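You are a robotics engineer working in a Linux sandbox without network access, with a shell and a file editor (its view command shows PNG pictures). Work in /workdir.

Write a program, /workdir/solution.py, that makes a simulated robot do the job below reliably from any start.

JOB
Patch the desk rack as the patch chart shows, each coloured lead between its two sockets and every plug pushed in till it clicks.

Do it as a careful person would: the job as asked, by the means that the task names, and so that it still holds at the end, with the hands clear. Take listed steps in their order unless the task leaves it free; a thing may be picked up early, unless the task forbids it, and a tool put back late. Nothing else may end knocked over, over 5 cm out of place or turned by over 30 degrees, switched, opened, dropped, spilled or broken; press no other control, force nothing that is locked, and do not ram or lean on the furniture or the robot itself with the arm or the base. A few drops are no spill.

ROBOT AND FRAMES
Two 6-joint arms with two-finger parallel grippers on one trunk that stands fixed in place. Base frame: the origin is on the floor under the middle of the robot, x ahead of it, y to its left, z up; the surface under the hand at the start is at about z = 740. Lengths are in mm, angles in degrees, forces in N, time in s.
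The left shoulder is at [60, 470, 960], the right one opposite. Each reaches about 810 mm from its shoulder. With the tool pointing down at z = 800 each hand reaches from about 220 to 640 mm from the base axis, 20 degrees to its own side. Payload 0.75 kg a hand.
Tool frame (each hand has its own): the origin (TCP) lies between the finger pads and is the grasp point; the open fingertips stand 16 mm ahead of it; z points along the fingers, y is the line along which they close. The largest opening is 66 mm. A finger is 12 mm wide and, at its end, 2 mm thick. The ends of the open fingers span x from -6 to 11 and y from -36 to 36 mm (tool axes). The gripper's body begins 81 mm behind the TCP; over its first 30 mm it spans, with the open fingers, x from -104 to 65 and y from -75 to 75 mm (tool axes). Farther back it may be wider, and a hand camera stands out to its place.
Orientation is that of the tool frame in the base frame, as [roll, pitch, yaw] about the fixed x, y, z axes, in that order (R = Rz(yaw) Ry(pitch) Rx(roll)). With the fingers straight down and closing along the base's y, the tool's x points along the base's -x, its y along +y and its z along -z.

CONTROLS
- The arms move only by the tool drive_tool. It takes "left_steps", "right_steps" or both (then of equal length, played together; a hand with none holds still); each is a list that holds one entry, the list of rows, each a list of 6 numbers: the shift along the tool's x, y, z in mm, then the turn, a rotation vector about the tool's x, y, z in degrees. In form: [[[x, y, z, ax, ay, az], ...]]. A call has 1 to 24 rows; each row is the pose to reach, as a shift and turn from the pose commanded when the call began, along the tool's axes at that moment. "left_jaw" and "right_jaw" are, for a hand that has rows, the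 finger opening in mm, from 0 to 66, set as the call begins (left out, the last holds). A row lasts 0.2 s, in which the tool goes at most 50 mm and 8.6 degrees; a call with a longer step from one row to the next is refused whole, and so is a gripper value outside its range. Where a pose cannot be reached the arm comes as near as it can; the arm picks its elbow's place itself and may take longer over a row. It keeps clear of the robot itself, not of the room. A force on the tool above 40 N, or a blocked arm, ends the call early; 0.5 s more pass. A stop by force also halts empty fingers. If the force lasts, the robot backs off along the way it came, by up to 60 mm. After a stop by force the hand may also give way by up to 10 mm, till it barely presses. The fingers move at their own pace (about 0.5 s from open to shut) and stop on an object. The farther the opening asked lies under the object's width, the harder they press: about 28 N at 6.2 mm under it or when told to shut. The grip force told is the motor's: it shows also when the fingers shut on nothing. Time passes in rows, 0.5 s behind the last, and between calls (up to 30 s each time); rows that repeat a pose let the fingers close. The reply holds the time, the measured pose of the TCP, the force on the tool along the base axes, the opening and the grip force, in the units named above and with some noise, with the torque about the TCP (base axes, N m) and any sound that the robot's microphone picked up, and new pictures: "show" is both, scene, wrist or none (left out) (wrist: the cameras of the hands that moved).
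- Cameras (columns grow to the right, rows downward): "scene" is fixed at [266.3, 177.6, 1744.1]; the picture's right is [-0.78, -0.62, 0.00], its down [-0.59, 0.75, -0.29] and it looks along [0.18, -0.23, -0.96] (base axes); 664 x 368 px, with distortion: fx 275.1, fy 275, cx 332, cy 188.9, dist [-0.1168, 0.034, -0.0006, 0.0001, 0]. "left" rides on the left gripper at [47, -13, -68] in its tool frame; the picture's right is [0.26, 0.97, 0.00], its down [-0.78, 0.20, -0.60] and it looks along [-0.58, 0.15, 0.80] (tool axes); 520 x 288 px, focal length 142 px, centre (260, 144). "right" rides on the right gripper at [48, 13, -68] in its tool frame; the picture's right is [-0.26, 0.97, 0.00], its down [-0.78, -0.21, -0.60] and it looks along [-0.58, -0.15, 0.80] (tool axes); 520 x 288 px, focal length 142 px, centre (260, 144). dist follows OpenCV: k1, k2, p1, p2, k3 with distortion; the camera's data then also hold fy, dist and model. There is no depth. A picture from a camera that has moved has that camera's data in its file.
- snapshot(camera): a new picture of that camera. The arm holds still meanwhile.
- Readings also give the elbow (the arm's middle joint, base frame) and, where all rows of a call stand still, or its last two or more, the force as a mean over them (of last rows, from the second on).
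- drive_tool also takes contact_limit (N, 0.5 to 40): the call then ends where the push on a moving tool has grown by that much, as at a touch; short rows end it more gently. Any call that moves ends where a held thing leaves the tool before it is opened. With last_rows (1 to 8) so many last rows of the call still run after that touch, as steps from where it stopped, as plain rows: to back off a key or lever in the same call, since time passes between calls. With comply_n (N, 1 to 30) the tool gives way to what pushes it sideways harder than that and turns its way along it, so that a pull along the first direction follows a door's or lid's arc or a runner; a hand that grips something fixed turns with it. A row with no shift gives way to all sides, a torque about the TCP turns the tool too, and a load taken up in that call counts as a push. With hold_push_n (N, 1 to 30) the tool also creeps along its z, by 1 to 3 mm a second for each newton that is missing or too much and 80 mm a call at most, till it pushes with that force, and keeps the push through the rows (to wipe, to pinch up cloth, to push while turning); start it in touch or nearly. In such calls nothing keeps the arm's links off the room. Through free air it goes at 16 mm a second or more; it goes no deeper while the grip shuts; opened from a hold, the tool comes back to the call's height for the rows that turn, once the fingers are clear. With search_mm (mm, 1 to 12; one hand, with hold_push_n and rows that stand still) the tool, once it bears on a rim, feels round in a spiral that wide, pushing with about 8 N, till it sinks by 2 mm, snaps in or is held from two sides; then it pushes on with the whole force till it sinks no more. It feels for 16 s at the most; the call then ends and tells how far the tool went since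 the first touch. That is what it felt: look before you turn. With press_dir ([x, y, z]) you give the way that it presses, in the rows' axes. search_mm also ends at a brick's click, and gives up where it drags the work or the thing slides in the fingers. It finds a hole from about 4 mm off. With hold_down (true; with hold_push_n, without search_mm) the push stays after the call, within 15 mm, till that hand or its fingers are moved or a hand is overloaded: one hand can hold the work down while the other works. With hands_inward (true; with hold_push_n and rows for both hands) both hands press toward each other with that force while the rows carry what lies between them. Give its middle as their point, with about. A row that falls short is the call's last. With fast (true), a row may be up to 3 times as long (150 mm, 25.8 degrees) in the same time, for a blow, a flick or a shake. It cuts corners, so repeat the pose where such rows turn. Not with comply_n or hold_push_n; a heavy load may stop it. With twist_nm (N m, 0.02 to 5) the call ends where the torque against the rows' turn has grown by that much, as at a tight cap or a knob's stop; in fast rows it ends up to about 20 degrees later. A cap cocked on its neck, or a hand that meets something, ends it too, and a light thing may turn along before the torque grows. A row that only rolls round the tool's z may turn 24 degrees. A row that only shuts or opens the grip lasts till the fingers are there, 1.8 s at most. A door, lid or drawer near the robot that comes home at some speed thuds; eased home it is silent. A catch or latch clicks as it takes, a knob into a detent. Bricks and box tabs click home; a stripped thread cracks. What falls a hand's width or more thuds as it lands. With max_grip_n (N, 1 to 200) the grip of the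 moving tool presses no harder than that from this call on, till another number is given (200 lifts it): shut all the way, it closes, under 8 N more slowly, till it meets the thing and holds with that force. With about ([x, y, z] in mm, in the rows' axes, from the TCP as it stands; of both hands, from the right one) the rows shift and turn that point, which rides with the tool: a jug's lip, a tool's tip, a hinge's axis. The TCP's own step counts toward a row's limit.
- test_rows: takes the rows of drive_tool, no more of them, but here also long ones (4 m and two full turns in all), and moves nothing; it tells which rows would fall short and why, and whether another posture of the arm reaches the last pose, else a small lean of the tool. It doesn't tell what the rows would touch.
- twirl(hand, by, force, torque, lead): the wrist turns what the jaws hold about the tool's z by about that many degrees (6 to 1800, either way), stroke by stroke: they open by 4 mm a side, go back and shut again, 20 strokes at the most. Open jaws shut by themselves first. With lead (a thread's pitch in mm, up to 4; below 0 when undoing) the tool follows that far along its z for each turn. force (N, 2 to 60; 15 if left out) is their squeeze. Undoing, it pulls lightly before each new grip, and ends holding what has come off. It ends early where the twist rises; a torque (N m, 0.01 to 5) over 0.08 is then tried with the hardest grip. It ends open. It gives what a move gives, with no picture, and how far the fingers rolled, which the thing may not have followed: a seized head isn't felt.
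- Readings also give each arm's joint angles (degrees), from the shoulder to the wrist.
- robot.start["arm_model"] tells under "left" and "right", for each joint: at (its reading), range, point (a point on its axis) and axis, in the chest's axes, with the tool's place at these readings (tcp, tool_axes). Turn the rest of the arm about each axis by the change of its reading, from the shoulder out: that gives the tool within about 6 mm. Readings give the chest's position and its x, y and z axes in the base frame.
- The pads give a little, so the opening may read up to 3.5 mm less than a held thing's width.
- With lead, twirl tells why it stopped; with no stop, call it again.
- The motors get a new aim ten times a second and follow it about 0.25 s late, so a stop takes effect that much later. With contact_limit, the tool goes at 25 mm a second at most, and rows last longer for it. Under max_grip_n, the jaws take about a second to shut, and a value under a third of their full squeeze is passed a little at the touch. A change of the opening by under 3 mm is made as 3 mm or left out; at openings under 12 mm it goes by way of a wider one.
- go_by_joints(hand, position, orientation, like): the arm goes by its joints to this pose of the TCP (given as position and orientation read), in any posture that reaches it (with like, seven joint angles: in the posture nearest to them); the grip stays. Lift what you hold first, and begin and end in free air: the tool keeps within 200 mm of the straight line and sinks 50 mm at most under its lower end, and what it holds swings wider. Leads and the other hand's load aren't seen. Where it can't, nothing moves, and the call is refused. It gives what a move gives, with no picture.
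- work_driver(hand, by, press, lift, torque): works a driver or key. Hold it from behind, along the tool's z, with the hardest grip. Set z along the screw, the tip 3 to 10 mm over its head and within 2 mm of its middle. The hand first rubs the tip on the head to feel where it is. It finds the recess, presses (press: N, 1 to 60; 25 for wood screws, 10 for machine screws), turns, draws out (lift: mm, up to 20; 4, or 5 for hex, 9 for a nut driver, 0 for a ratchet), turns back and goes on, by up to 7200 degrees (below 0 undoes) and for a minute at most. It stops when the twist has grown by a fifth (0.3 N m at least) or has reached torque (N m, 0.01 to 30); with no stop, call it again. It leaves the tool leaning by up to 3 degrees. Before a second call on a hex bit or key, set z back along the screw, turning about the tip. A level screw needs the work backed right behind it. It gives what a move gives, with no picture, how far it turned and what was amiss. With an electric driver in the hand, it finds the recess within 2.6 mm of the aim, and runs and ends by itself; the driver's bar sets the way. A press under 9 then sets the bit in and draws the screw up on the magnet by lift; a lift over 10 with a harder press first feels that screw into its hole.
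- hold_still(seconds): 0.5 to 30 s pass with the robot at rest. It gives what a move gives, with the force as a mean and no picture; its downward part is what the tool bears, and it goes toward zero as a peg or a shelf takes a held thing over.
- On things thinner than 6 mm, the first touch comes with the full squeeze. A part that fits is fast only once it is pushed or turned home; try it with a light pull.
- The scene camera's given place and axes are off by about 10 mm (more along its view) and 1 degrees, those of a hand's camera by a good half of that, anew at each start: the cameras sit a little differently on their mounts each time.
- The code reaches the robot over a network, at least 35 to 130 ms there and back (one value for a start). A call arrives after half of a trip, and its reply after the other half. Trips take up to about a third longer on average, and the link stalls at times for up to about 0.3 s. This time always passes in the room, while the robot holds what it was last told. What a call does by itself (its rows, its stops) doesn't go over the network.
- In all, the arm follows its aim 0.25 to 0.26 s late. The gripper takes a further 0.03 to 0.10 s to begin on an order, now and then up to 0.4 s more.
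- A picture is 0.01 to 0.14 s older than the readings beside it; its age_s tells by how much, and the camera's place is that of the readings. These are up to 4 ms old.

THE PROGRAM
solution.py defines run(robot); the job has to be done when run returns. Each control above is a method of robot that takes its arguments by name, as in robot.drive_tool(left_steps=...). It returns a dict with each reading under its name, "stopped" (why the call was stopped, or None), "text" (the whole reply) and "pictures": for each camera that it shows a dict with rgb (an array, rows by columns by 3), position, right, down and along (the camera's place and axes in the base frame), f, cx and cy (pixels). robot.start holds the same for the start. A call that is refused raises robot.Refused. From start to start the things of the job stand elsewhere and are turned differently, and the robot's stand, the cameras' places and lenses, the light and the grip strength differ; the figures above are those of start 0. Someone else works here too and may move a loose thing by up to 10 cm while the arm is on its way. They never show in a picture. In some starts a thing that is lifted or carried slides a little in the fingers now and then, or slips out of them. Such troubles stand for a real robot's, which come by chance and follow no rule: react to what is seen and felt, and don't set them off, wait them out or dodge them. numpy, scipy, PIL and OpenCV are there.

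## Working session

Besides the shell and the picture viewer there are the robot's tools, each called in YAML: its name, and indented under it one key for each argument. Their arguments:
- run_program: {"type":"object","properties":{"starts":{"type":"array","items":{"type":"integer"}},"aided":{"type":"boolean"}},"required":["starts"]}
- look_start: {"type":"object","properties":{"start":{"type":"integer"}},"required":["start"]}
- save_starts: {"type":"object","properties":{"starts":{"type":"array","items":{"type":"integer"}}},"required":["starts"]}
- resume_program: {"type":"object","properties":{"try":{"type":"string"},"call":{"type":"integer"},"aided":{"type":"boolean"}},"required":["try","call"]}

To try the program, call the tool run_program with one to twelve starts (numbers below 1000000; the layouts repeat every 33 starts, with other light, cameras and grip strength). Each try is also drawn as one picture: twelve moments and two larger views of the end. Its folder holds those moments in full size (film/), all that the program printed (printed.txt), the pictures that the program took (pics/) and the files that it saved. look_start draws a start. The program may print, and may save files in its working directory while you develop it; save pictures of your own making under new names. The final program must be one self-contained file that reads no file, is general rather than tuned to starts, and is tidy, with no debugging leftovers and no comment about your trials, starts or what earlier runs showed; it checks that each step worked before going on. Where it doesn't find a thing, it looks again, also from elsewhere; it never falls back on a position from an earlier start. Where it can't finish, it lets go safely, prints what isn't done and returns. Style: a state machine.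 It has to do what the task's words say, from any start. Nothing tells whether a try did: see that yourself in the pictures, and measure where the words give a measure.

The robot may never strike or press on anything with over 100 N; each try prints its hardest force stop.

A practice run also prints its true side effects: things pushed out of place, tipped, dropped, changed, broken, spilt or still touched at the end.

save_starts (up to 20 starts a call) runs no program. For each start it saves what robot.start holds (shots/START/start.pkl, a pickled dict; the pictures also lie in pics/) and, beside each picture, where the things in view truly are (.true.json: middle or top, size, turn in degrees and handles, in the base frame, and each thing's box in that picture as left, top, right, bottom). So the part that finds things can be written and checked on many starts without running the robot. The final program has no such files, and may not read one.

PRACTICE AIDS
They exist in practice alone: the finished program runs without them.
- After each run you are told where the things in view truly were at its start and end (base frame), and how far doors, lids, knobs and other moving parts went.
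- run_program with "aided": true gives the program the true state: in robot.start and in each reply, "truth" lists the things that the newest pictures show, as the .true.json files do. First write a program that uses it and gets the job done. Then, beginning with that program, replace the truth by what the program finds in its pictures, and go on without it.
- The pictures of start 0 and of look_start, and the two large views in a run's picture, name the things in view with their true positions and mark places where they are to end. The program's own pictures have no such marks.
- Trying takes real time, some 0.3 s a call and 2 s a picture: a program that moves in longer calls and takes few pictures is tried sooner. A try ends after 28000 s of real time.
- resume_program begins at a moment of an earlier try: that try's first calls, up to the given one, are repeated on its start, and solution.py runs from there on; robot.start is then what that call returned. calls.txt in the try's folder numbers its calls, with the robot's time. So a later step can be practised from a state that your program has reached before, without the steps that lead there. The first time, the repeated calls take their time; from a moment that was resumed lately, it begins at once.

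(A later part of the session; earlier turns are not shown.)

```bash
cd /workdir && cat src/k_plan.py src/j_grips.py
```

```text
# ---------------------------------------------------------------- the order of work

def find_loose(pictures, colour, count, phantoms):
    """The likeliest plugs of a colour in some pictures, less likely where none was found on a closer look."""
    found = []
    for picture in pictures:
        for likeness, plug in find_plugs(picture, colour):
            found.append((likeness - 0.2 * sum(same_place(plug, other) for other in phantoms), level(plug)))
    plugs = []
    for likeness, plug in sorted(found, key=lambda entry: -entry[0]):
        if likeness > 0.4 and not any(overlap(plug, other) for other in plugs):
            plugs.append(plug)
    return plugs[:count]


def overlap(plug, other):
    middle = other.inv()(plug(-52 * X)) + 52 * X
    return abs(middle[0]) < 32 and abs(middle[1]) < 10


def same_place(plug, other):
    return np.linalg.norm(plug.p - other.p) < 15 and plug.R[:, 0] @ other.R[:, 0] > 0.9


def lying_at(y, x=-50.0, yaw=0.0):
    """A plug on the desk with its tip at x and the middle of its barrel at y."""
    return Pose([x, y + 55 * heading(yaw)[1], PLUG_HEIGHT], rot(yaw * Z))


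def springing(end, y, ends):
    """The heading to which its cable turns a plug that lies at y: a lead is a springy hairpin."""
    for mate in ends:
        if mate.colour == end.colour and mate is not end:
            opening = y - mate.y - copysign(HAIRPIN, end.y - mate.y)
            return np.clip(opening * (0.2 if mate.socket is None else 0.42), -58, 58)
    return 0.0


def free_spot(arm, pictures, colour, plug, held, y, yaw, filled):
    """The tool's pose for laying a held plug on a clear part of the desk, about at y and with that heading, or None."""
    own = colour, plug(-np.arange(0, 160, 5)[:, None] * X)
    best = HOPELESS, None
    for x, aside, turn in product((-30, -48, -70, -95), (0, -10, 10, -25, 25), (0, -15, 15, -45, 45, -80, 80)):
        spot = lying_at(y + aside, x - abs(yaw) / 3, yaw + turn)
        cost = abs(x + 30) / 60 + abs(aside) / 20 + abs(turn) / 30
        if cost < best[0]:
            cost += 25 * clutter(pictures, spot(patch(np.arange(-80, 1, 8), 18, -1.5)), LEAD_COLOURS, own)
            cost += sum(4 * np.exp(-((y + aside - SOCKETS[s, 1]) / 27) ** 2) for s in filled)
        for roll in (0, -10, 10, -20, 20) if cost < best[0] else ():
            tool = off_desk(spot @ Pose(0 * Z, rot(roll * X)) @ held.inv())
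            best = min(best, (cost + arm.posture(tool)[0] + crowding(tool, filled) + (roll / 25) ** 2, tool),
                       key=lambda entry: entry[0])
    return best[1]


def best_grip(arms, pictures, colour, plug, socket, spot, filled, snags):
    """The best grip on a plug that is to go into a socket or, if a spot is given, to be parked there."""
    best = np.inf, None
    for grip in sorted((grip for arm in arms for grip in plug_grips(arm, pictures, colour, plug, filled, snags)),
                       key=lambda grip: grip.cost):
        if grip.cost >= best[0]:
            break
        if spot is not None:
            onward = min(0.5 * grip.arm.posture(lying_at(spot) @ grip.pose)[0], 2 * AWKWARD)
        elif grip.handy:
            onward = min(best_roll(grip.arm, as_held(grip.pose.inv()), socket, filled)[0], AWKWARD)
        else:
            onward = 0.0
        best = min(best, (grip.cost + onward, grip), key=lambda entry: entry[0])
    return best[1] if best[0] < HOPELESS else None


# A plug, for the planner: the middle and half the extent of its barrel along the rack, each arm's cost of
# taking it, its socket once it is in one, and the leads that were carried across it.
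End = namedtuple("End", "colour y half taking socket under")

# Moves (each a plug, its socket and its parking spot), their cost, how the plugs lie after them, and the leads they patch.
Way = namedtuple("Way", "moves cost ends leads")


class Planner:
    """Finds the order in which no plug comes to lie under another and no lead is hooked round another.

    It goes lead by lead and reckons along the rack alone. A plug that lies in front of a socket that is
    needed goes first, into a socket of its own or to a parking spot."""

    SLIPPING, TWIST, PARKING, TANGLE, HOOK = 0.5, 0.8, 1.2, 6.0, 20.0

    def __init__(self, arms, chart):
        self.arms, self.chart = arms, chart
        self.span = {colour: np.ptp([SOCKETS[s, 1] for s in chart if chart[s] == colour]) for colour in chart.values()}
        self.parked = Counter()     # how often each lead's plugs were laid down
        self.wanted = []            # the sockets that are still to be filled
        self.lead = None            # the one that is being worked on

    @lru_cache(None)
    def taking(self, y):
        return tuple(min(grip.cost for grip in grips_at(arm, lying_at(y), 49.0, 0.0, {})) for arm in self.arms)

    @lru_cache(None)
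    def pushing(self, socket, neighbours):
        return tuple(min(best_roll(arm, as_held(grip_pose(behind, 30).inv()), socket, neighbours)[0] + GRIP_PLACES[behind]
                         for behind in (49.0, 66.0)) for arm in self.arms)

    def open_sockets(self, ends, colour):
        return [s for s in self.wanted if self.chart[s] == colour and all(end.socket != s for end in ends)]

    @staticmethod
    def covering(end, ends, lanes=()):
        """The cost of taking a loose plug, for the plugs that are over it or close beside it, or will be in some lanes."""
        cost = 0.0
        for y in [other.y for other in ends if other.socket is not None] + list(lanes):
            cost += 25 * exp(-(max(abs(end.y - y) - 0.2 * end.half, 0) / 24) ** 2)
        for other in ends:
            if other.socket is None and other is not end:
                cost += 3 * exp(-(max(abs(end.y - other.y) - 0.5 * (end.half + other.half), 0) / 18) ** 2)
        return cost

    def best(self, ways, count, lanes=(), colour=None):
        """The ways that promise most, no two with a like outcome, if a lead of this colour is going to fill these lanes."""
        def outlook(way):
            return way.cost + sum(self.covering(end, way.ends, () if end.colour == colour else lanes)
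                                  for end in way.ends if end.socket is None)

        outcomes = {}
        for way in sorted(ways, key=outlook):
            outcomes.setdefault(frozenset((end.colour, round(end.y / 45 + 0.2)) for end in way.ends), way)
        return list(outcomes.values())[:count]

    def lying(self, end, y, far):
        """A loose plug as it lies at y, that far from its partner."""
        return end._replace(y=y, half=min(max(far - 70, 0) / 5, 22), taking=self.taking(round(y / 20) * 20))

    def crossing(self, ends, end, y, socket):
        """The cost of carrying a plug across other leads on its way to y."""
        lead = [mate for mate in ends if mate.colour == end.colour]
        above = frozenset().union(*(mate.under for mate in lead))
        cost, may_slip = 0.0, socket is not None and any(mate.socket is not None for mate in lead)
        passed = Counter(other.colour for other in ends if other.colour != end.colour and (other.y - end.y) * (other.y - y) < 0)
        for colour, count in passed.items():
            loose = sum(other.socket is None for other in ends if other.colour == colour)
            cost += loose * (self.TWIST if socket is not None else self.TANGLE / 2)
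            if colour in above:
                # Only a lead that ends up tighter than the one above it draws itself out from under that.
                tighter = self.span[end.colour] > max(self.span[colour], CABLE_LENGTH / 2)
                cost += self.SLIPPING if may_slip and tighter and count == 1 and not loose else self.HOOK
                may_slip = False
        return cost

    def shift(self, ends, k, y, socket=None):
        """What it costs to carry plug k to y, apart from the arm's strain, and how the plugs lie then."""
        end, after = ends[k], list(ends)
        cost = self.covering(end, ends) + self.crossing(ends, end, y, socket)
        after[k] = self.lying(end, y, 0)._replace(socket=socket)
        for j, other in enumerate(ends):
            passed = j != k and (other.y - end.y) * (other.y - y) < 0
            if passed:
                after[j] = other._replace(under=other.under | {end.colour})
            if j != k and other.colour == end.colour:
                far = abs(y - other.y)
                cost += passed * (self.TANGLE if end.colour in end.under else self.TWIST)
                if other.socket is None and far > 30:
                    kept = min(max(far, 60), 178) if socket is not None else min(far, 270)
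                    trails = y + copysign(kept, other.y - y)
                    drawn = max(far - kept, 0) / 60
                    cost += drawn ** 2 + min(drawn, 0.5) * self.covering(other, ends)
                    cost += self.HOOK * any((third.y - other.y) * (third.y - trails) < 0 for third in ends if third is not end)
                    cost += passed * (socket is not None) * far / 100
                    if abs(kept - far) > 5 or kept > 100:
                        after[j] = self.lying(after[j], trails, kept)
                elif other.socket is not None and socket is None:
                    cost += (max(far - 125, 0) / 12) ** 2 + (max(55 - far, 0) / 10) ** 2
                    after[k] = self.lying(end, y, far + 2 * HAIRPIN * passed)
        return cost, tuple(after)

    def parkings(self, way, k, spots):
        """A way goes on with plug k being parked at one of some spots; its partner goes ahead where that is in the way."""
        end = way.ends[k]
        socket = next(s for s in self.chart if self.chart[s] == end.colour and all(e.socket != s for e in way.ends))
        for y in spots:
            cost, ends, steps = way.cost, way.ends, [(k, socket, y)]
            side = copysign(1, y - end.y)
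            for j, other in enumerate(ends):
                if j != k and other.colour == end.colour and other.socket is None:
                    if 0 < side * (other.y - end.y) < side * (y - end.y) + 36:
                        steps.insert(0, (j, socket, y + HAIRPIN * side))
            if abs(steps[0][2]) < SEAMS[0] + 70:
                for j, _, spot in steps:
                    extra, after = self.shift(ends, j, spot)
                    cost += self.PARKING + max(self.parked[end.colour] - 2, 0) ** 2 / 2 + abs(spot - ends[j].y) / 300 + extra
                    cost += min(a + 0.5 * b for a, b in zip(ends[j].taking, after[j].taking))
                    cost += sum(4 * exp(-((other.y - spot) / 42) ** 2) for other in after
                                if other.socket is None and other.colour != end.colour)
                    ends = after
                yield Way(way.moves + steps, cost, ends, way.leads)

    def clearings(self, way, lanes, plugs, colour, may_seat):
        """A way goes on with some of these plugs being taken out of the lanes that a lead needs."""
        ways = [way]
        for j in plugs:
            for way in list(ways):
                other = way.ends[j]
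                if other.socket is None and min(abs(other.y - lane) for lane in lanes) - other.half < 44:
                    spots = [lane + step for lane in lanes for step in (-122, -55, 55, 122)]
                    ways += self.parkings(way, j, [y for y in spots if 14 < abs(y - other.y) < 270
                                                   and min(abs(y - lane) for lane in lanes) > 50])
                    for socket in self.open_sockets(way.ends, other.colour) if may_seat else ():
                        ways += self.seatings(way, j, socket)
            ways = self.best(ways, 5, lanes, colour)
        return ways

    def seatings(self, way, k, socket):
        """A way goes on with plug k being put into a socket; if no arm can do that well, it is moved a little first."""
        lane, end = float(SOCKETS[socket, 1]), way.ends[k]
        pushing = self.pushing(socket, tuple(sorted(
            other.socket for other in way.ends if other.socket is not None and abs(other.socket - socket) == 1)))

        def strain(plug):
            return min(a + b for a, b in zip(plug.taking, pushing))

        ways = self.clearings(way, [lane], [j for j in range(len(way.ends)) if j != k], None, False)
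        if strain(end) > min(pushing) + AWKWARD:
            ways += self.parkings(way, k, [end.y + step for step in (-90, -45, 0, 45, 90)])
        for moves, cost, ends, leads in ways:
            extra, after = self.shift(ends, k, lane, socket)
            yield Way(moves + [(k, socket, None)], cost + extra + min(strain(ends[k]), 20.0), after, leads)

    def completions(self, way, colour):
        """A way goes on with the plugs of one lead being put into their sockets."""
        lanes = [float(SOCKETS[s, 1]) for s in self.open_sockets(way.ends, colour)]
        own = [k for k, end in enumerate(way.ends) if end.colour == colour and end.socket is None]
        if not lanes or not own:
            return [way]
        way = way._replace(cost=way.cost + 0.6 * (not way.leads and colour != self.lead), leads=way.leads + [colour])
        ways = self.clearings(way, lanes, [j for j in range(len(way.ends)) if j not in own], colour, True)
        for _ in range(min(len(own), len(lanes))):
            ways = self.best([longer for way in ways for k in own if way.ends[k].socket is None
                              for socket in self.open_sockets(way.ends, colour) for longer in self.seatings(way, k, socket)], 8)
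        return ways

    def first_step(self, ends, wanted):
        """The plug to be moved first, its socket and, if it is only to be parked, its spot; None if nothing can be done."""
        self.wanted = wanted
        colours = sorted({self.chart[s] for s in wanted})
        plans = {frozenset(): [Way([], 0.0, tuple(ends), [])]}
        for _ in colours:
            longer = defaultdict(list)
            for (done, ways), colour in product(plans.items(), colours):
                for way in ways if colour not in done else ():
                    longer[done | {colour}] += self.completions(way, colour)
            plans = {done: self.best(ways, 4) for done, ways in longer.items()}
        self.plan = plans[frozenset(colours)][0]
        if not self.plan.moves:
            return None
        self.lead = self.plan.leads[0]
        return self.plan.moves[0]


# ---------------------------------------------------------------- grips

OPENING = 24.0
HOVER = 55.0        # of the hand over its place for a grip
GRIP_PLACES = {42.0: 0.0, 49.0: 0.15, 57.0: 0.4, 66.0: 0.6, 72.0: 1.0}     # behind the tip, with their costs
AWKWARD = 5.0       # the cost from which on a plug is better laid down and taken anew
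BURIED = 3.0        # the cost of what is in the way from which on a plug is first pulled out by its cable

# Lean and turn of the hand, and their cost; a grip that costs AWKWARD or more can't push a plug in.
GRIP_STYLES = ((30, 0, 0.0), (24, 0, 0.2), (10, 0, AWKWARD), (10, 180, AWKWARD + 1))

# The pose is the tool's, in the frame of what it takes.
Grip = namedtuple("Grip", "cost obstruction arm pose behind handy")


def hand_points(opening):
    """Points on and between the fingers and on the gripper's body, in the tool frame."""
    fingers = [(x, share * (opening / 2 + 1.9 + 0.4 * t), 16 - t)
               for t in (0, 8, 16, 26, 38, 50) for x in (-1.2 - 0.35 * t, 3.5 - 0.07 * t, 8.5 + 0.21 * t)
               for share in np.linspace(-1, 1, 13)]
    body = [*product((-104, -75), (-25, -8, 8, 25), (-81, -111)), *product((-20, 20), (-75, -55, 55, 75), [-81]),
            *product([65], (-30, 30), [-68])]
    return np.array(fingers + body, float)


HAND_POINTS = hand_points(OPENING)


def intrusion(points, filled, margin):
    """How far points reach into a margin round the plugs in these sockets and their stiff cable ends, or under them."""
    x, y, z = points.T
    depths = [np.minimum(np.minimum(radius - np.abs(y - SOCKETS[socket, 1]), radius + SOCKETS[socket, 2] - z), x + length)
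              for socket in filled for radius, length in ((6.5, 60.0), (3.0, 98.0))]
    return max(np.max(depths) + margin, 0.0) if depths else 0.0


def crowding(tool, filled):
    """The cost of a tool pose for coming close to plugs in their sockets, to the rack or to the desk."""
    points = tool(HAND_POINTS)
    x, _, z = points.T
    if np.minimum(x + 5, RACK_TOP + 5 - z).max() > 0 or z[HAND_POINTS[:, 2] < -60].min() < 10:
        return HOPELESS
    depth = intrusion(points, filled, 4.0)
    return (depth / 3) ** 2 + 20 * (depth > 5.5)


def widest_opening(tool, filled):
    """How far the fingers can open at a pose without meeting the desk or plugs in their sockets."""
    for opening in (50, 42, 34):
        points = tool(hand_points(opening))
        if points[:, 2].min() > -0.5 and not intrusion(points, filled, 2.0):
            return opening
    return OPENING


def hovering(tool):
    """The pose above a grip from which to look at it, with the wide open fingers clear of the rack."""
    near = tool(hand_points(66))[:, 0].max() > -15
    return tool.shifted((RACK_TOP + 18 if near else HOVER) * Z)


def grip_pose(behind, lean, roll=0.0, turn=0.0):
    """The tool's pose in the frame of a plug that lies on the desk, with the open fingertips just off the desk."""
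    axes = tool_axes(turn, lean, roll)
    lowest = (HAND_POINTS[HAND_POINTS[:, 2] == 16] @ axes.T)[:, 2].min()
    reach = (0.3 - PLUG_HEIGHT - lowest) / np.cos(np.radians(roll))
    contact = np.array([3.0, 0, (reach + 3.0 * np.sin(np.radians(lean))) / np.cos(np.radians(lean))])
    return Pose(-behind * X - axes @ contact, axes)


def off_desk(tool):
    """The tool's pose, raised if need be till the fingertips clear the desk."""
    return tool.shifted(max(0.3 - tool(HAND_POINTS)[:, 2].min(), 0) * Z)


def as_held(plug, centred=False):
    """A plug's pose in the tool frame, rolled about its own axis till its y lies along the line of the jaws."""
    keep = np.array([1, not centred, 1])
    axis = unit(plug.R[:, 0] * keep)
    up = unit(np.cross(axis, -Y * np.sign(axis[0])))
    return Pose(plug.p * keep, np.stack([axis, np.cross(up, axis), up], 1))


def bite(held):
    """How far the fingertips reach past the axis of a held plug."""
    return -held.inv()([(-1.2, 0, 16), (8.5, 0, 16)])[:, 2].min()


def best_roll(arm, held, socket, filled):
    """The least cost of pushing a held plug home in a socket, and the roll about its axis that has it."""
    options = []
    for roll in -arm.side * np.array([0, -10, 10, 18, 26, 33, 40]):
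        tool = in_socket(socket, HOME_DEPTH + 1, roll) @ held.inv()
        options.append((arm.posture(tool)[0] + crowding(tool, set(filled) - {socket}) + (roll / 32) ** 2, roll))
    return min(options)


def way_up(tool, held, filled):
    """The least shift along the desk after which the hand and its plug can rise freely."""
    body = (tool @ held)(-np.arange(0, 100, 5)[:, None] * X)

    def cost(shift):
        return (max(body[:, 0].max() + shift[0] + 18, 0) ** 2 / 9 + (intrusion(body + shift, filled, 10.0) / 2) ** 2
                + crowding(tool.shifted(shift), filled) + np.hypot(shift[0], 1.5 * shift[1]) / 25)

    return min(np.array(list(product(range(0, -101, -5), (0, -8, 8, -16, 16), [0]))), key=cost)


def clutter(pictures, points, colours, own=None):
    """How surely a lead of these colours covers each point, in the picture that shows it freest.

    own gives the colour of the lead that is to be taken, and points along its part that doesn't count."""
    values = [np.full(len(points), np.nan)]
    for picture in pictures:
        uv = picture.project(picture.camera, points)
        counts = True
        if own:
            sight = unit(points - picture.camera.p)
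            counts = np.linalg.norm(np.cross(own[1][:, None] - picture.camera.p, sight), axis=-1).min(0) > 9.5
        value = sum(picture.paint_at(PAINT[name], uv) * (counts if own and name in (own[0], "white") else 1)
                    for name in colours)
        values.append(np.where(picture.free(uv, 0), value, np.nan))
    values = np.fmin.reduce(values)
    return np.maximum(np.where(np.isnan(values), 0.0, values) - 0.3, 0).mean()


def patch(xs, half_width, z):
    return np.array(list(product(xs, np.arange(-half_width, half_width + 0.1, 1.5), [z])))


def hindrance(pictures, place, own, raised, snags):
    """The cost of a grip for what lies where the fingertips go, what hangs where the fingers lean, and grips that failed."""
    below = clutter(pictures, place(patch(np.arange(-8, 8.1, 2), 15, -1.5)), LEAD_COLOURS, own)
    above = clutter(pictures, place(patch(np.arange(-26, 0, 2), 18, 17)), raised, own)
    return 25 * below + 15 * above + 3.5 * sum(np.exp(-(np.linalg.norm(place.p - snag) / 11) ** 2) for snag in snags)


def grips_at(arm, thing, behind, obstruction, filled):
    """For each style, the best grip that far behind the origin of a thing."""
    for lean, turn, extra in GRIP_STYLES:
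        grips = []
        for roll in (0, -7, 7, -13, 13):
            pose = grip_pose(behind, lean, roll, turn)
            in_the_way = min(obstruction + crowding(thing @ pose, filled), 2.5 * BURIED)
            cost = arm.posture(thing @ pose)[0] + (roll / 11) ** 2 + extra + GRIP_PLACES.get(behind, 0) + in_the_way
            grips.append(Grip(cost, in_the_way, arm, pose, behind, extra < AWKWARD))
        yield min(grips, key=lambda grip: grip.cost)


def plug_grips(arm, pictures, colour, plug, filled, snags):
    """The ways for an arm to take a plug; filled gives the colours in the sockets."""
    own = colour, plug(-np.arange(0, 125, 4)[:, None] * X)
    across = clutter(pictures, plug(patch(np.r_[-78:-65:2, -49:-28:2], 3, 6)), [name for name in LEAD_COLOURS if name != colour])
    grips = []
    for behind in GRIP_PLACES:
        obstruction = 30 * across + hindrance(pictures, plug @ Pose(-behind * X), own, set(filled.values()), snags)
        grips += grips_at(arm, plug, behind, obstruction, filled)
    return grips


def trace_cable(picture, colour, plug):
    """Points 8 mm apart along the cable that leaves a plug, as far as it lies on the desk, and how surely each shows."""
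    bends = np.radians([-20, -10, 0, 10, 20])
    paths = plug([[(-88.0, y, 0)] for y in (-6, -3, 0, 3, 6)]) * [1, 1, 0] + 3 * Z
    angles, scores = np.full(5, np.radians(yaw_of(plug) + 180)), -0.3 * np.abs(np.arange(-2, 3))
    for _ in range(17):
        angles = (angles[:, None] + bends).ravel()
        paths = np.repeat(paths, len(bends), 0)
        ends = paths[:, -1] + 8 * np.stack([np.cos(angles), np.sin(angles), 0 * angles], 1)
        paths = np.concatenate([paths, ends[:, None]], 1)
        uv = picture.project(picture.camera, ends)
        shows = sample(cv2.blur(picture.paints[PAINT[colour]], (3, 3)), uv) * picture.free(uv, 0)
        scores = (scores[:, None] - 2.5 * bends ** 2).ravel() + shows
        keep = np.argsort(-scores)[:400]
        paths, angles, scores = paths[keep], angles[keep], scores[keep]
    uv = picture.project(picture.camera, paths[0])
    return paths[0], picture.paint_at(PAINT[colour], uv) * picture.free(uv, 0)


def cable_grip(arm, picture, colour, plug, filled, snags):
    """The tool's pose for taking a plug's cable at a free place, or None."""
    points, shows = trace_cable(picture, colour, plug)
    best = HOPELESS / 4, None
    for k in range(2, len(points) - 2):
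        along = points[k - 1] - points[k + 1]
        place = Pose([*points[k, :2], PLUG_HEIGHT], rot(np.degrees(np.arctan2(along[1], along[0])) * Z))
        if shows[k - 1:k + 2].mean() > 0.6 and place.p[0] > DESK_FRONT + 55:
            obstruction = hindrance([picture], place, (colour, points), set(filled.values()), snags)
            for grip in grips_at(arm, place, 0.0, obstruction, filled):
                cost = 0.3 * grip.cost + grip.obstruction + k / 8
                best = min(best, (cost, place @ grip.pose), key=lambda entry: entry[0])
    return best[1]


def way_out(arm, picture, tool, colour, plug, filled):
    """The pull on a cable after which its plug, trailing behind, lies freest."""
    middle = plug(-50 * X)
    distance = np.linalg.norm(tool.p - middle)
    others = [name for name in LEAD_COLOURS if name != colour]

    def cost(pull):
        end = tool.p + pull
        axis = unit(middle - end) * [1, 1, 0]
        after = Pose([*(end + (distance + 50) * axis)[:2], PLUG_HEIGHT], rot(np.degrees(np.arctan2(axis[1], axis[0])) * Z))
        way = np.linspace(tool.p, end, 10)[:, None] * [1, 1, 0] + patch([0], 12, 5)
        return (arm.posture(tool.shifted(pull))[0] / 3 + sum(3 * np.exp(-((after(-55 * X)[1] - SOCKETS[s, 1]) / 30) ** 2) for s in filled)
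                + 25 * clutter([picture], after(patch(np.arange(-85, 0, 4), 12, 0)), others)
                + 25 * clutter([picture], way.reshape(-1, 3), others) + crowding(tool.shifted(pull), filled)
                + max(DESK_FRONT + 25 - end[0], 0) / 5 + max(after.p[0] - plug.p[0] + 45, 0) / 10
                + 1 - unit(pull) @ unit(tool.p - middle))

    return min((length * heading(yaw) for length in (50, 70, 90) for yaw in range(90, 271, 15)), key=cost)
```

```bash
cd /workdir && sed -n 1,480p src/m_job.py
```

```text
# ---------------------------------------------------------------- the job

DESK_HEIGHT = 740.0
CARRY_HEIGHT = 64.0      # of a held plug's axis over the desk
PATIENCE = 9            # setbacks after which a socket is given up
MOST_STATES = 600

# Places of the TCP for looking: x from the rack's face, y from the robot's middle toward the arm's own side,
# height over the desk, then the tool's yaw and lean.
RACK_VIEWS = ((-190, 250, 210, 0, 60), (-110, 70, 150, 0, 50), (-130, 170, 110, 0, 42), (-100, 300, 120, 0, 45),
              (-130, 130, 190, 0, 55))
CHART_VIEWS = ((0, 150, 305, 0, 88), (-10, 70, 305, 0, 88), (-20, 240, 315, 0, 86), (-50, 130, 330, 0, 85))
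DESK_VIEWS = ((-205, 280, 185, -12, 34), (-170, 110, 130, -12, 30), (-250, 300, 200, -12, 22), (-90, 200, 160, 10, 30))
ASIDE = (-205, 420, 200, 0, 34)

# Aims round a socket's middle (y, z), tried one after another while the tip bears on the rim.
AIMS = ((0, 0), (0, 0), (0, -2.2), (0, 2.2), (2.2, 0), (-2.2, 0))


class Job:
    """The state machine: each state is a method that returns the next state, or None at the end."""

    def __init__(self, robot):
        self.robot = robot
        self.arms = [Arm(robot, hand) for hand in HANDS]
        self.scene = Picture(robot.start["pictures"]["scene"])
        self.chart = {}                 # the colour that belongs in each socket
        self.filled = {}                # the colour that is in each socket
        self.doubtful = set()           # those whose plug is to be looked at
        self.home = set()               # those whose plug was seen to be home since a hand last worked
        self.setbacks = Counter()       # by socket; None counts the others
        self.phantoms = []              # colours and poses of plugs that a closer look didn't bear out
        self.snags = []                 # places where a grip failed
        self.pictures = []              # of the desk, from the latest survey
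        self.ends = []                  # how the plugs lay then
        self.under = defaultdict(frozenset)     # for each lead, those that were carried across it
        self.planner = None
        self.arm = self.socket = None   # the arm at work, and the socket that it works for
        self.plug = self.end = self.spot = None    # the plug that it takes, and where to park it if it isn't to go in yet
        self.grip = self.held = None    # the grip on it, and its pose in the tool frame
        self.attempt = None             # the place of a grip that is being tried
        self.roll, self.aims = 0.0, list(AIMS)
        self.states = self.stops = 0

    @property
    def colour(self):
        return self.chart[self.socket]

    def run(self):
        state = self.find_rack
        while state and self.states < MOST_STATES + 30:
            self.states += 1
            try:
                state = state()
            except (Interrupted, np.linalg.LinAlgError) as why:
                self.stops += 1
                state = self.setback(f"{state.__name__} ended early: {why}", self.recover)
        self.report()

    def setback(self, why, state):
        self.setbacks[self.socket] += 1
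        print(why if self.socket is None else f"{self.colour} plug for socket {self.socket + 1}: {why}")
        return state

    def report(self):
        missing = [f"{colour} plug in socket {s + 1}" for s, colour in self.chart.items() if s not in self.home]
        if not self.chart:
            print("Not done: nothing is patched, since the rack or its chart wasn't made out.")
        else:
            print("Not done or not confirmed: " + ", ".join(missing) if missing else "All leads are patched.")

    # ------------------------------------------------------------ getting to know the place

    def travel(self, arm, x, y, z, yaw, lean, jaw=14, show=False):
        place = [x, arm.side * y - arm.errors.origin[1], z]
        arm.go(Pose(place, tool_axes(arm.side * yaw, lean)), jaw=jaw, show=show)

    def view_from(self, arm, view):
        self.travel(arm, *view, show=True)
        picture = arm.look()
        for socket in self.filled:
            mask_plug(picture, in_socket(socket, HOME_DEPTH), True)
        return picture

    def make_room(self, arm, *places):
        """Take the other hand aside if it is near one of these places along the rack."""
        other = self.arms[arm is self.arms[0]]
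        if min(other.side * (other.tool.p[1] - y) for y in places) < 230:
            self.travel(other, *ASIDE)

    def find_rack(self):
        """Find the rack in the scene picture, and the hand cameras' true places in their pictures of the fingers."""
        origin = search_rack(self.scene, DESK_HEIGHT)
        camera, _, value, _ = track_rack(self.scene, self.scene.pose.shifted(-origin), np.diag([12, 12, 12, 1, 1, 1]) ** 2)
        origin[:2] = (self.scene.pose @ camera.inv()).p[:2]
        for arm in self.arms:
            arm.errors = Errors(arm.kinematics, origin, 15)
        if value > 18:
            return self.calibrate
        return self.setback("The rack doesn't show in the scene picture.", self.clear_view)

    def clear_view(self):
        """Take the hands out of the scene camera's way."""
        if self.setbacks[None] > 4:
            return None
        for arm in self.arms:
            arm.glide(arm.route(arm.q, arm.kinematics.place(arm.reading.p + arm.side * 60 * Y + 15 * Z, arm.q)))
        self.scene = Picture(self.robot.snapshot(camera="scene")["pictures"]["scene"])
        return self.find_rack

    def calibrate(self):
        """Let each arm learn its own errors by looking at the rack from several places."""
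        for arm in self.arms:
            for shift in (30, 60, 90, None):
                picture = arm.picture()
                if arm.calibrate_mount(picture) or shift is None:
                    break
                arm.slide(arm.tool.shifted(arm.side * shift * Y), jaw=66, show=True)
            arm.look(picture)
        for arm in self.arms:
            self.travel(arm, -200, 330, 230, 0, 30, jaw=66)
        for arm in self.arms:
            sightings = 0
            for view in RACK_VIEWS:
                if sightings < 3:
                    self.view_from(arm, view)
                    sightings += arm.sees_rack
            self.view_from(arm, DESK_VIEWS[0])
            if sightings < 2:
                return self.setback(f"The {arm.hand} hand's camera doesn't make out the rack.", self.clear_view)
        return self.survey if self.chart else self.read_chart

    def read_chart(self):
        """Look at the chart with one hand after the other, till every dot is clear."""
        odds = 0.0
        for view, arm in product(CHART_VIEWS, self.arms):
            x, y, *rest = view
            odds = odds + read_dots(self.view_from(arm, (x, y + arm.side * arm.errors.origin[1], *rest)))
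            self.view_from(arm, DESK_VIEWS[0])
            self.chart = chart_from(odds) or {}
            if self.chart:
                self.planner = Planner(self.arms, self.chart)
                return self.survey
        return self.finish

    def survey(self):
        """Find the plugs that still lie on the desk and choose the next move."""
        self.arm = self.socket = self.attempt = None
        self.stops = 0
        wanted = [s for s in self.chart if s not in self.filled and self.setbacks[s] < PATIENCE]
        if self.states > MOST_STATES:
            return self.finish
        if self.doubtful or not wanted:
            self.doubtful = self.doubtful or {s for s in self.filled if s not in self.home and self.setbacks[s] < PATIENCE}
            return self.inspect if self.doubtful else self.finish
        loose = self.find_all(Counter(self.chart[s] for s in self.chart if s not in self.filled))
        self.ends = [End(colour, plug(-55 * X)[1], 27 * abs(plug.R[1, 0]), tuple(
            min(grip.cost for grip in plug_grips(arm, self.pictures, colour, plug, self.filled, self.snags))
            for arm in self.arms), None, self.under[colour]) for colour, plug in loose]
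        self.ends += [End(colour, SOCKETS[s, 1], 0.0, None, s, self.under[colour]) for s, colour in self.filled.items()]
        step = self.planner.first_step(self.ends, wanted)
        if step is None:
            self.setbacks.update(3 * wanted)
            self.phantoms.clear()
            return self.setback("No plug that is still wanted shows on the desk.", self.survey)
        k, self.socket, self.spot = step
        self.plug, self.end = loose[k][1], self.ends[k]
        return self.approach if self.choose_grip(self.arms, self.pictures) else self.survey

    def find_all(self, needed):
        """The colours and poses of the loose plugs, from as many views as it takes to find those needed."""
        self.pictures = [self.view_from(arm, DESK_VIEWS[0]) for arm in self.arms]
        for view in DESK_VIEWS[1:] + (None,):
            loose = [(colour, plug) for colour, count in needed.items() for plug in find_loose(
                self.pictures, colour, count, [pose for name, pose in self.phantoms if name == colour])]
            if len(loose) == sum(needed.values()) or view is None:
                return loose
            for arm in self.arms:
                self.pictures.append(self.view_from(arm, view))
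                self.travel(arm, *DESK_VIEWS[0])

    # ------------------------------------------------------------ taking a plug up

    def choose_grip(self, arms, pictures):
        """Settle the grip on the chosen plug, and so the arm. Returns whether there is one."""
        self.grip = best_grip(arms, pictures, self.colour, self.plug, self.socket, self.spot, self.filled, self.snags)
        if self.grip is None:
            self.snags.append(self.plug(-50 * X))
            return self.setback("there is no room for the hand", False)
        self.arm = self.grip.arm
        return True

    def approach(self):
        """Look at the plug from above it, and settle the grip on what that shows."""
        arm, tool = self.arm, self.plug @ self.grip.pose
        self.attempt = self.plug(-self.grip.behind * X)
        self.make_room(arm, tool.p[1], SOCKETS[self.socket, 1] if self.spot is None else self.spot)
        arm.go(hovering(tool), work=tool, jaw=66, show=True)
        picture = arm.look()
        seen = locate_plug(picture, self.plug, self.colour)
        if seen is None:
            self.phantoms.append((self.colour, self.plug))
            return self.survey
        self.plug = resting(seen)
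        if not self.choose_grip([arm], [picture]):
            return self.survey
        return self.drag if self.grip.obstruction >= BURIED else self.grasp

    def drag(self):
        """Pull a plug out from under what covers it, by a free part of its cable."""
        arm = self.arm
        self.home.clear()
        behind = self.plug(-130 * X)
        views = [Pose([x, behind[1], z], tool_axes(0, 24)) for x, z in ((-200, 110), (-190, 135), (-160, 135))]
        arm.go(min(views, key=lambda view: arm.posture(view)[0] >= HOPELESS), jaw=66, show=True)
        picture = arm.look()
        tool = cable_grip(arm, picture, self.colour, self.plug, self.filled, self.snags)
        if tool is None:
            return self.grasp
        self.setbacks[self.socket] += 1
        self.attempt = tool.p * [1, 1, 0] + PLUG_HEIGHT * Z
        arm.go(tool.shifted(HOVER * Z), tool.shifted(14 * Z), work=tool, jaw=OPENING)
        arm.slide(tool.shifted(-0.7 * Z), pace=4, learn=False)
        arm.relax(jaw=0, rows=6)
        if not 2 < arm.width < 8:
            return self.miss(f"the fingers shut to {arm.width} mm on its cable")
        raised = arm.tool.shifted(2 * Z)
        arm.slide(raised, raised.shifted(way_out(arm, picture, tool, self.colour, self.plug, self.filled)), pace=6, learn=False)
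        return self.withdraw

    def grasp(self):
        """Go down round the plug and shut the fingers."""
        arm, grip = self.arm, self.grip
        self.home.clear()
        tool = off_desk(self.plug @ grip.pose)
        self.attempt = self.plug(-grip.behind * X)
        arm.go(hovering(tool), tool.shifted(16 * Z), work=tool, jaw=OPENING, show=True)
        seen = recognise_plug(arm.look(), self.plug, self.colour, [3, 3, 1.5, 0.1, 2, 3])
        if seen.likeness < 0.45 or seen.agreeing < 20:
            return self.miss("it isn't where it was")
        plug = resting(seen.plug)
        for above in (14, 3):
            tool = off_desk(plug @ grip.pose)
            arm.slide(tool.shifted(above * Z), tool, pace=4, learn=False)
            if arm.tool.p[2] > tool.p[2] + 1.0:
                arm.slide(tool.shifted(-0.7 * Z), learn=False)
            picture = arm.look()
            mask_plug(picture, plug, False)
            seen = recognise_plug(picture, plug, self.colour, [2, 2, 1.2, 0.1, 2, 2])
            plug = seen.plug if seen.agreeing > 20 else plug
            held = arm.tool.inv() @ plug
            if abs(held(-grip.behind * X)[1]) < 6 and bite(as_held(held)) > max(bite(as_held(grip.pose.inv())) - 3, 1.5):
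                break
            plug = resting(plug)
        else:
            return self.miss("the fingers don't get down round it")
        arm.relax(jaw=0, rows=6)
        if not 10 < arm.width < 14.5:
            return self.miss(f"the fingers shut to {arm.width} mm")
        self.held, self.attempt = as_held(held, centred=True), None
        self.phantoms.clear()
        return self.lift

    def miss(self, why):
        self.snags.append(self.attempt)
        return self.setback(why, self.withdraw)

    def lift(self):
        """Take the plug out from under whatever is above it, and up."""
        arm = self.arm
        raised = arm.tool.shifted(4 * Z)
        free = raised.shifted(way_up(arm.tool, self.held, self.filled))
        arm.slide(raised, free, rise=CARRY_HEIGHT - free(self.held(-50 * X))[2], pace=9, show=True)
        if not self.see_held():
            return self.setback("it isn't in the fingers", self.withdraw)
        return self.carry if self.spot is None and self.grip.handy else self.lay_down

    def see_held(self):
        """Measure how the plug sits in the fingers. Returns whether it is there."""
        arm = self.arm
        picture, prior = arm.look(), arm.tool @ self.held
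        mask_plug(picture, prior, False)
        seen = recognise_plug(picture, prior, self.colour, [3, 0.4, 2, 0.1, 5, 0.7])
        if seen.agreeing < 54:
            wide = recognise_plug(picture, prior, self.colour, [10, 0.6, 4, 0.1, 14, 1.5])
            seen = max(seen, wide, key=lambda sighting: sighting.agreeing)
        if seen.likeness > 0.45 and seen.agreeing > 25:
            self.held = as_held(arm.tool.inv() @ seen.plug)
        return 8 < arm.width < 14.5 and seen.likeness > 0.3

    def note_crossings(self, y):
        """Keep in mind which leads the held plug goes across on its way to y along the rack."""
        here = self.arm.tool(self.held(-55 * X))[1]
        for end in self.ends:
            if end.colour != self.colour and (end.y - here) * (end.y - y) < 0:
                self.under[end.colour] |= {self.colour}

    def lay_down(self):
        """Put the plug on a clear part of the desk: at its parking spot, else about where it came from."""
        self.setbacks[self.socket] += 0.5
        self.planner.parked[self.colour] += 1
        y = self.plug(-55 * X)[1] if self.spot is None else self.spot
        yaw = springing(self.end, y, self.ends) if self.end else 0.0
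        tool = free_spot(self.arm, self.pictures, self.colour, self.plug, self.held, y, yaw, self.filled)
        if tool is None:
            return self.put_back
        self.note_crossings(y)
        return self.set_down(tool)

    def put_back(self):
        """Put the plug down where it came from."""
        place = level(self.plug)
        return self.set_down(off_desk(place.shifted(min(-25 - place.p[0], 0) * X) @ self.held.inv()))

    def set_down(self, tool):
        arm = self.arm
        self.make_room(arm, tool.p[1])
        arm.go(tool.shifted((CARRY_HEIGHT - PLUG_HEIGHT) * Z), work=tool, pace=20)
        arm.slide(tool.shifted(0.7 * Z), pace=7, learn=False)
        self.held = None
        arm.relax(jaw=widest_opening(arm.tool, self.filled), rows=4)
        return self.withdraw

    def withdraw(self):
        """Open the fingers and take the hand up."""
        arm = self.arm
        self.held = None
        if arm.width < OPENING - 3:
            arm.relax(jaw=OPENING, rows=4)
        clear = arm.tool.shifted(-30 * arm.tool.R[:, 2])
        arm.slide(clear, rise=95 - clear.p[2], pace=12)
        return self.survey

    # ------------------------------------------------------------ plugging it in

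    def goal(self, depth):
        """The tool's pose with the held plug's tip that far into the socket."""
        return in_socket(self.socket, depth, self.roll).shifted(np.r_[0, self.aims[0]]) @ self.held.inv()

    def tip(self):
        """Where the held plug's tip is, from the mouth of its socket."""
        return self.arm.tool(self.held.p) - SOCKETS[self.socket]

    def fits(self):
        """Whether the plug is held so that the hand can push it home."""
        tool = self.goal(HOME_DEPTH + 1)
        return crowding(tool, set(self.filled) - {self.socket}) + self.arm.posture(tool)[0] < 15

    def carry(self):
        """Bring the plug in front of its socket."""
        arm, socket = self.arm, self.socket
        cost, self.roll = best_roll(arm, self.held, socket, self.filled)
        if cost > AWKWARD + 3:
            return self.lay_down
        self.aims = list(AIMS)
        self.note_crossings(SOCKETS[socket, 1])
        above = self.goal(-26).shifted((CARRY_HEIGHT - SOCKETS[socket, 2]) * Z)
        arm.go(above, self.goal(-20), work=self.goal(HOME_DEPTH), pace=20, show=True)
        return self.enter

    def enter(self):
        """Line the tip up with the socket and feed it in."""
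        arm = self.arm
        for depth in (-11, -4, None):
            if not self.see_held():
                return self.setback("it has left the fingers", self.withdraw)
            if not self.fits():
                return self.back_out
            if depth is not None:
                arm.slide(self.goal(depth), pace=3, show=True)
        arm.settle(self.goal(-2.5), self.held.p, np.array([0.25, 1, 1]), 0.9)
        arm.slide(self.goal(8), pace=2, learn=False)
        return self.push if self.tip()[0] > 5.2 else self.back_out

    def back_out(self):
        """Draw the plug back, to try the next aim or, when none is left, a new grip."""
        arm = self.arm
        arm.relax()
        arm.slide(arm.tool.shifted(-max(self.tip()[0] + 18, 0) * X), pace=4, show=True, learn=False)
        self.filled.pop(self.socket, None)
        self.doubtful.discard(self.socket)
        if len(self.aims) > 1 and self.fits():
            self.aims.pop(0)
            return self.enter
        arm.slide(arm.tool.shifted(-10 * X), rise=CARRY_HEIGHT - SOCKETS[0, 2])
        return self.setback("it doesn't go in", self.lay_down)

    def push(self):
        """Push harder and harder along the socket's axis till the plug clicks."""
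        arm = self.arm
        arm.clicked = False
        self.filled[self.socket] = self.colour
        self.doubtful.add(self.socket)
        for force in (5, 9, 13, 16, 18.5, 21, 23.5, 26, 28, 30, 32):
            arm.press(self.goal(min(self.tip()[0] + 1, HOME_DEPTH + 1)), self.held(-self.grip.behind * X), force)
            depth = self.tip()[0]
            if arm.clicked or (force >= 18 and depth < 12) or depth > HOME_DEPTH + 3 or arm.force[0] < -32:
                break
        return self.release if arm.clicked or self.tip()[0] > 14 else self.back_out

    def release(self):
        """Let go of the plug and see whether it is home."""
        arm, socket = self.arm, self.socket
        self.held = None
        arm.relax()
        arm.relax(jaw=OPENING, rows=4)
        arm.slide(arm.tool.shifted(-30 * arm.tool.R[:, 2]), pace=8, show=True)
        plug = self.plug_in(arm.look(), socket)
        if arm.clicked and plug and self.is_home(plug, socket):
            self.doubtful.remove(socket)
        return self.withdraw

    # ------------------------------------------------------------ checking and mending

    def plug_in(self, picture, socket):
        """The plug that a picture shows in a socket, however deep, or None."""
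        sightings = [recognise_plug(picture, in_socket(socket, depth), self.chart[socket], spread)
                     for depth, spread in ((HOME_DEPTH - 2, [4, 1, 1, 0.1, 1.5, 1.5]), (12, [6, 2, 2, 0.1, 5, 4]))]
        seen = sightings[sightings[1].agreeing > sightings[0].agreeing + 8]
        there = np.linalg.norm(seen.plug.p[1:] - SOCKETS[socket, 1:]) < 9 and seen.plug.p[0] > SOCKETS[socket, 0]
        return seen.plug if there and seen.likeness > 0.4 and seen.agreeing > 25 else None

    def is_home(self, plug, socket):
        return plug(-40 * X)[0] + 40 - SOCKETS[socket, 0] > HOME_DEPTH - 1.9

    def inspect(self):
        """Look at a plug in its socket: it may be home, want another push, or have come out."""
        socket = self.socket = min(self.doubtful)
        views = [(arm, Pose([x, SOCKETS[socket, 1] + arm.side * aside, 105], tool_axes(0, 30, -arm.side * roll)), cost)
                 for arm in self.arms
                 for x, aside, roll, cost in ((-50, 0, 10, 0), (-40, 20, 25, 1), (-65, -20, -10, 1.5), (-60, 40, 35, 2))]
        for arm, pose, _ in sorted(views, key=lambda view: view[0].posture(view[1])[0] + view[2])[:3]:
            self.arm = arm
            self.make_room(arm, pose.p[1])
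            arm.go(pose, jaw=66, show=True)
            plug = self.plug_in(arm.look(), socket)
            if plug:
                break
        self.doubtful.remove(socket)
        if plug is None:
            del self.filled[socket]
            return self.setback("it isn't in its socket", self.survey)
        if not self.is_home(plug, socket):
            self.plug, self.end, self.spot = plug, None, None
            return self.setback("it isn't home", self.regrip if self.setbacks[socket] < PATIENCE else self.survey)
        self.home.add(socket)
        return self.inspect if self.doubtful else self.survey

    def regrip(self):
        """Take a plug that is partly in by the taper at its rear, which can't slip through the fingers."""
        behind, plug = 73.0, self.plug
        held = as_held(grip_pose(behind, 30).inv())
        options = [(*best_roll(arm, held, self.socket, self.filled), arm) for arm in self.arms]
        cost, self.roll, arm = min(options, key=lambda option: option[0])
        if cost >= HOPELESS:
            return self.setback("no hand reaches it", self.survey)
        self.travel(self.arm, *DESK_VIEWS[0])
        self.arm, self.grip = arm, Grip(cost, 0.0, arm, held.inv(), behind, True)
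        self.make_room(arm, SOCKETS[self.socket, 1])
        self.home.clear()
        for away in (70, 22, 0):
            tool = Pose(plug.p, rot(unrot(plug.R) * [0, 1, 1]) @ rot(self.roll * X)) @ held.inv()
            if away > 50:
                arm.go(tool.shifted(-away * tool.R[:, 2]), work=tool, jaw=OPENING, show=True)
            else:
                arm.slide(tool.shifted(-away * tool.R[:, 2]), pace=6, show=True)
            picture = arm.look()
            mask_plug(picture, plug, False)
            plug = self.plug_in(picture, self.socket) or plug
        arm.relax(jaw=0, rows=6)
        if not 8 < arm.width < 14.5:
            return self.setback(f"the fingers shut to {arm.width} mm", self.withdraw)
        self.held, self.aims = as_held(arm.tool.inv() @ plug, centred=True), list(AIMS)
        return self.push

    def recover(self):
        """After a move that ended early: bring a plug that is still held to a safe place, or take the hand up."""
        if self.arm is None:
```

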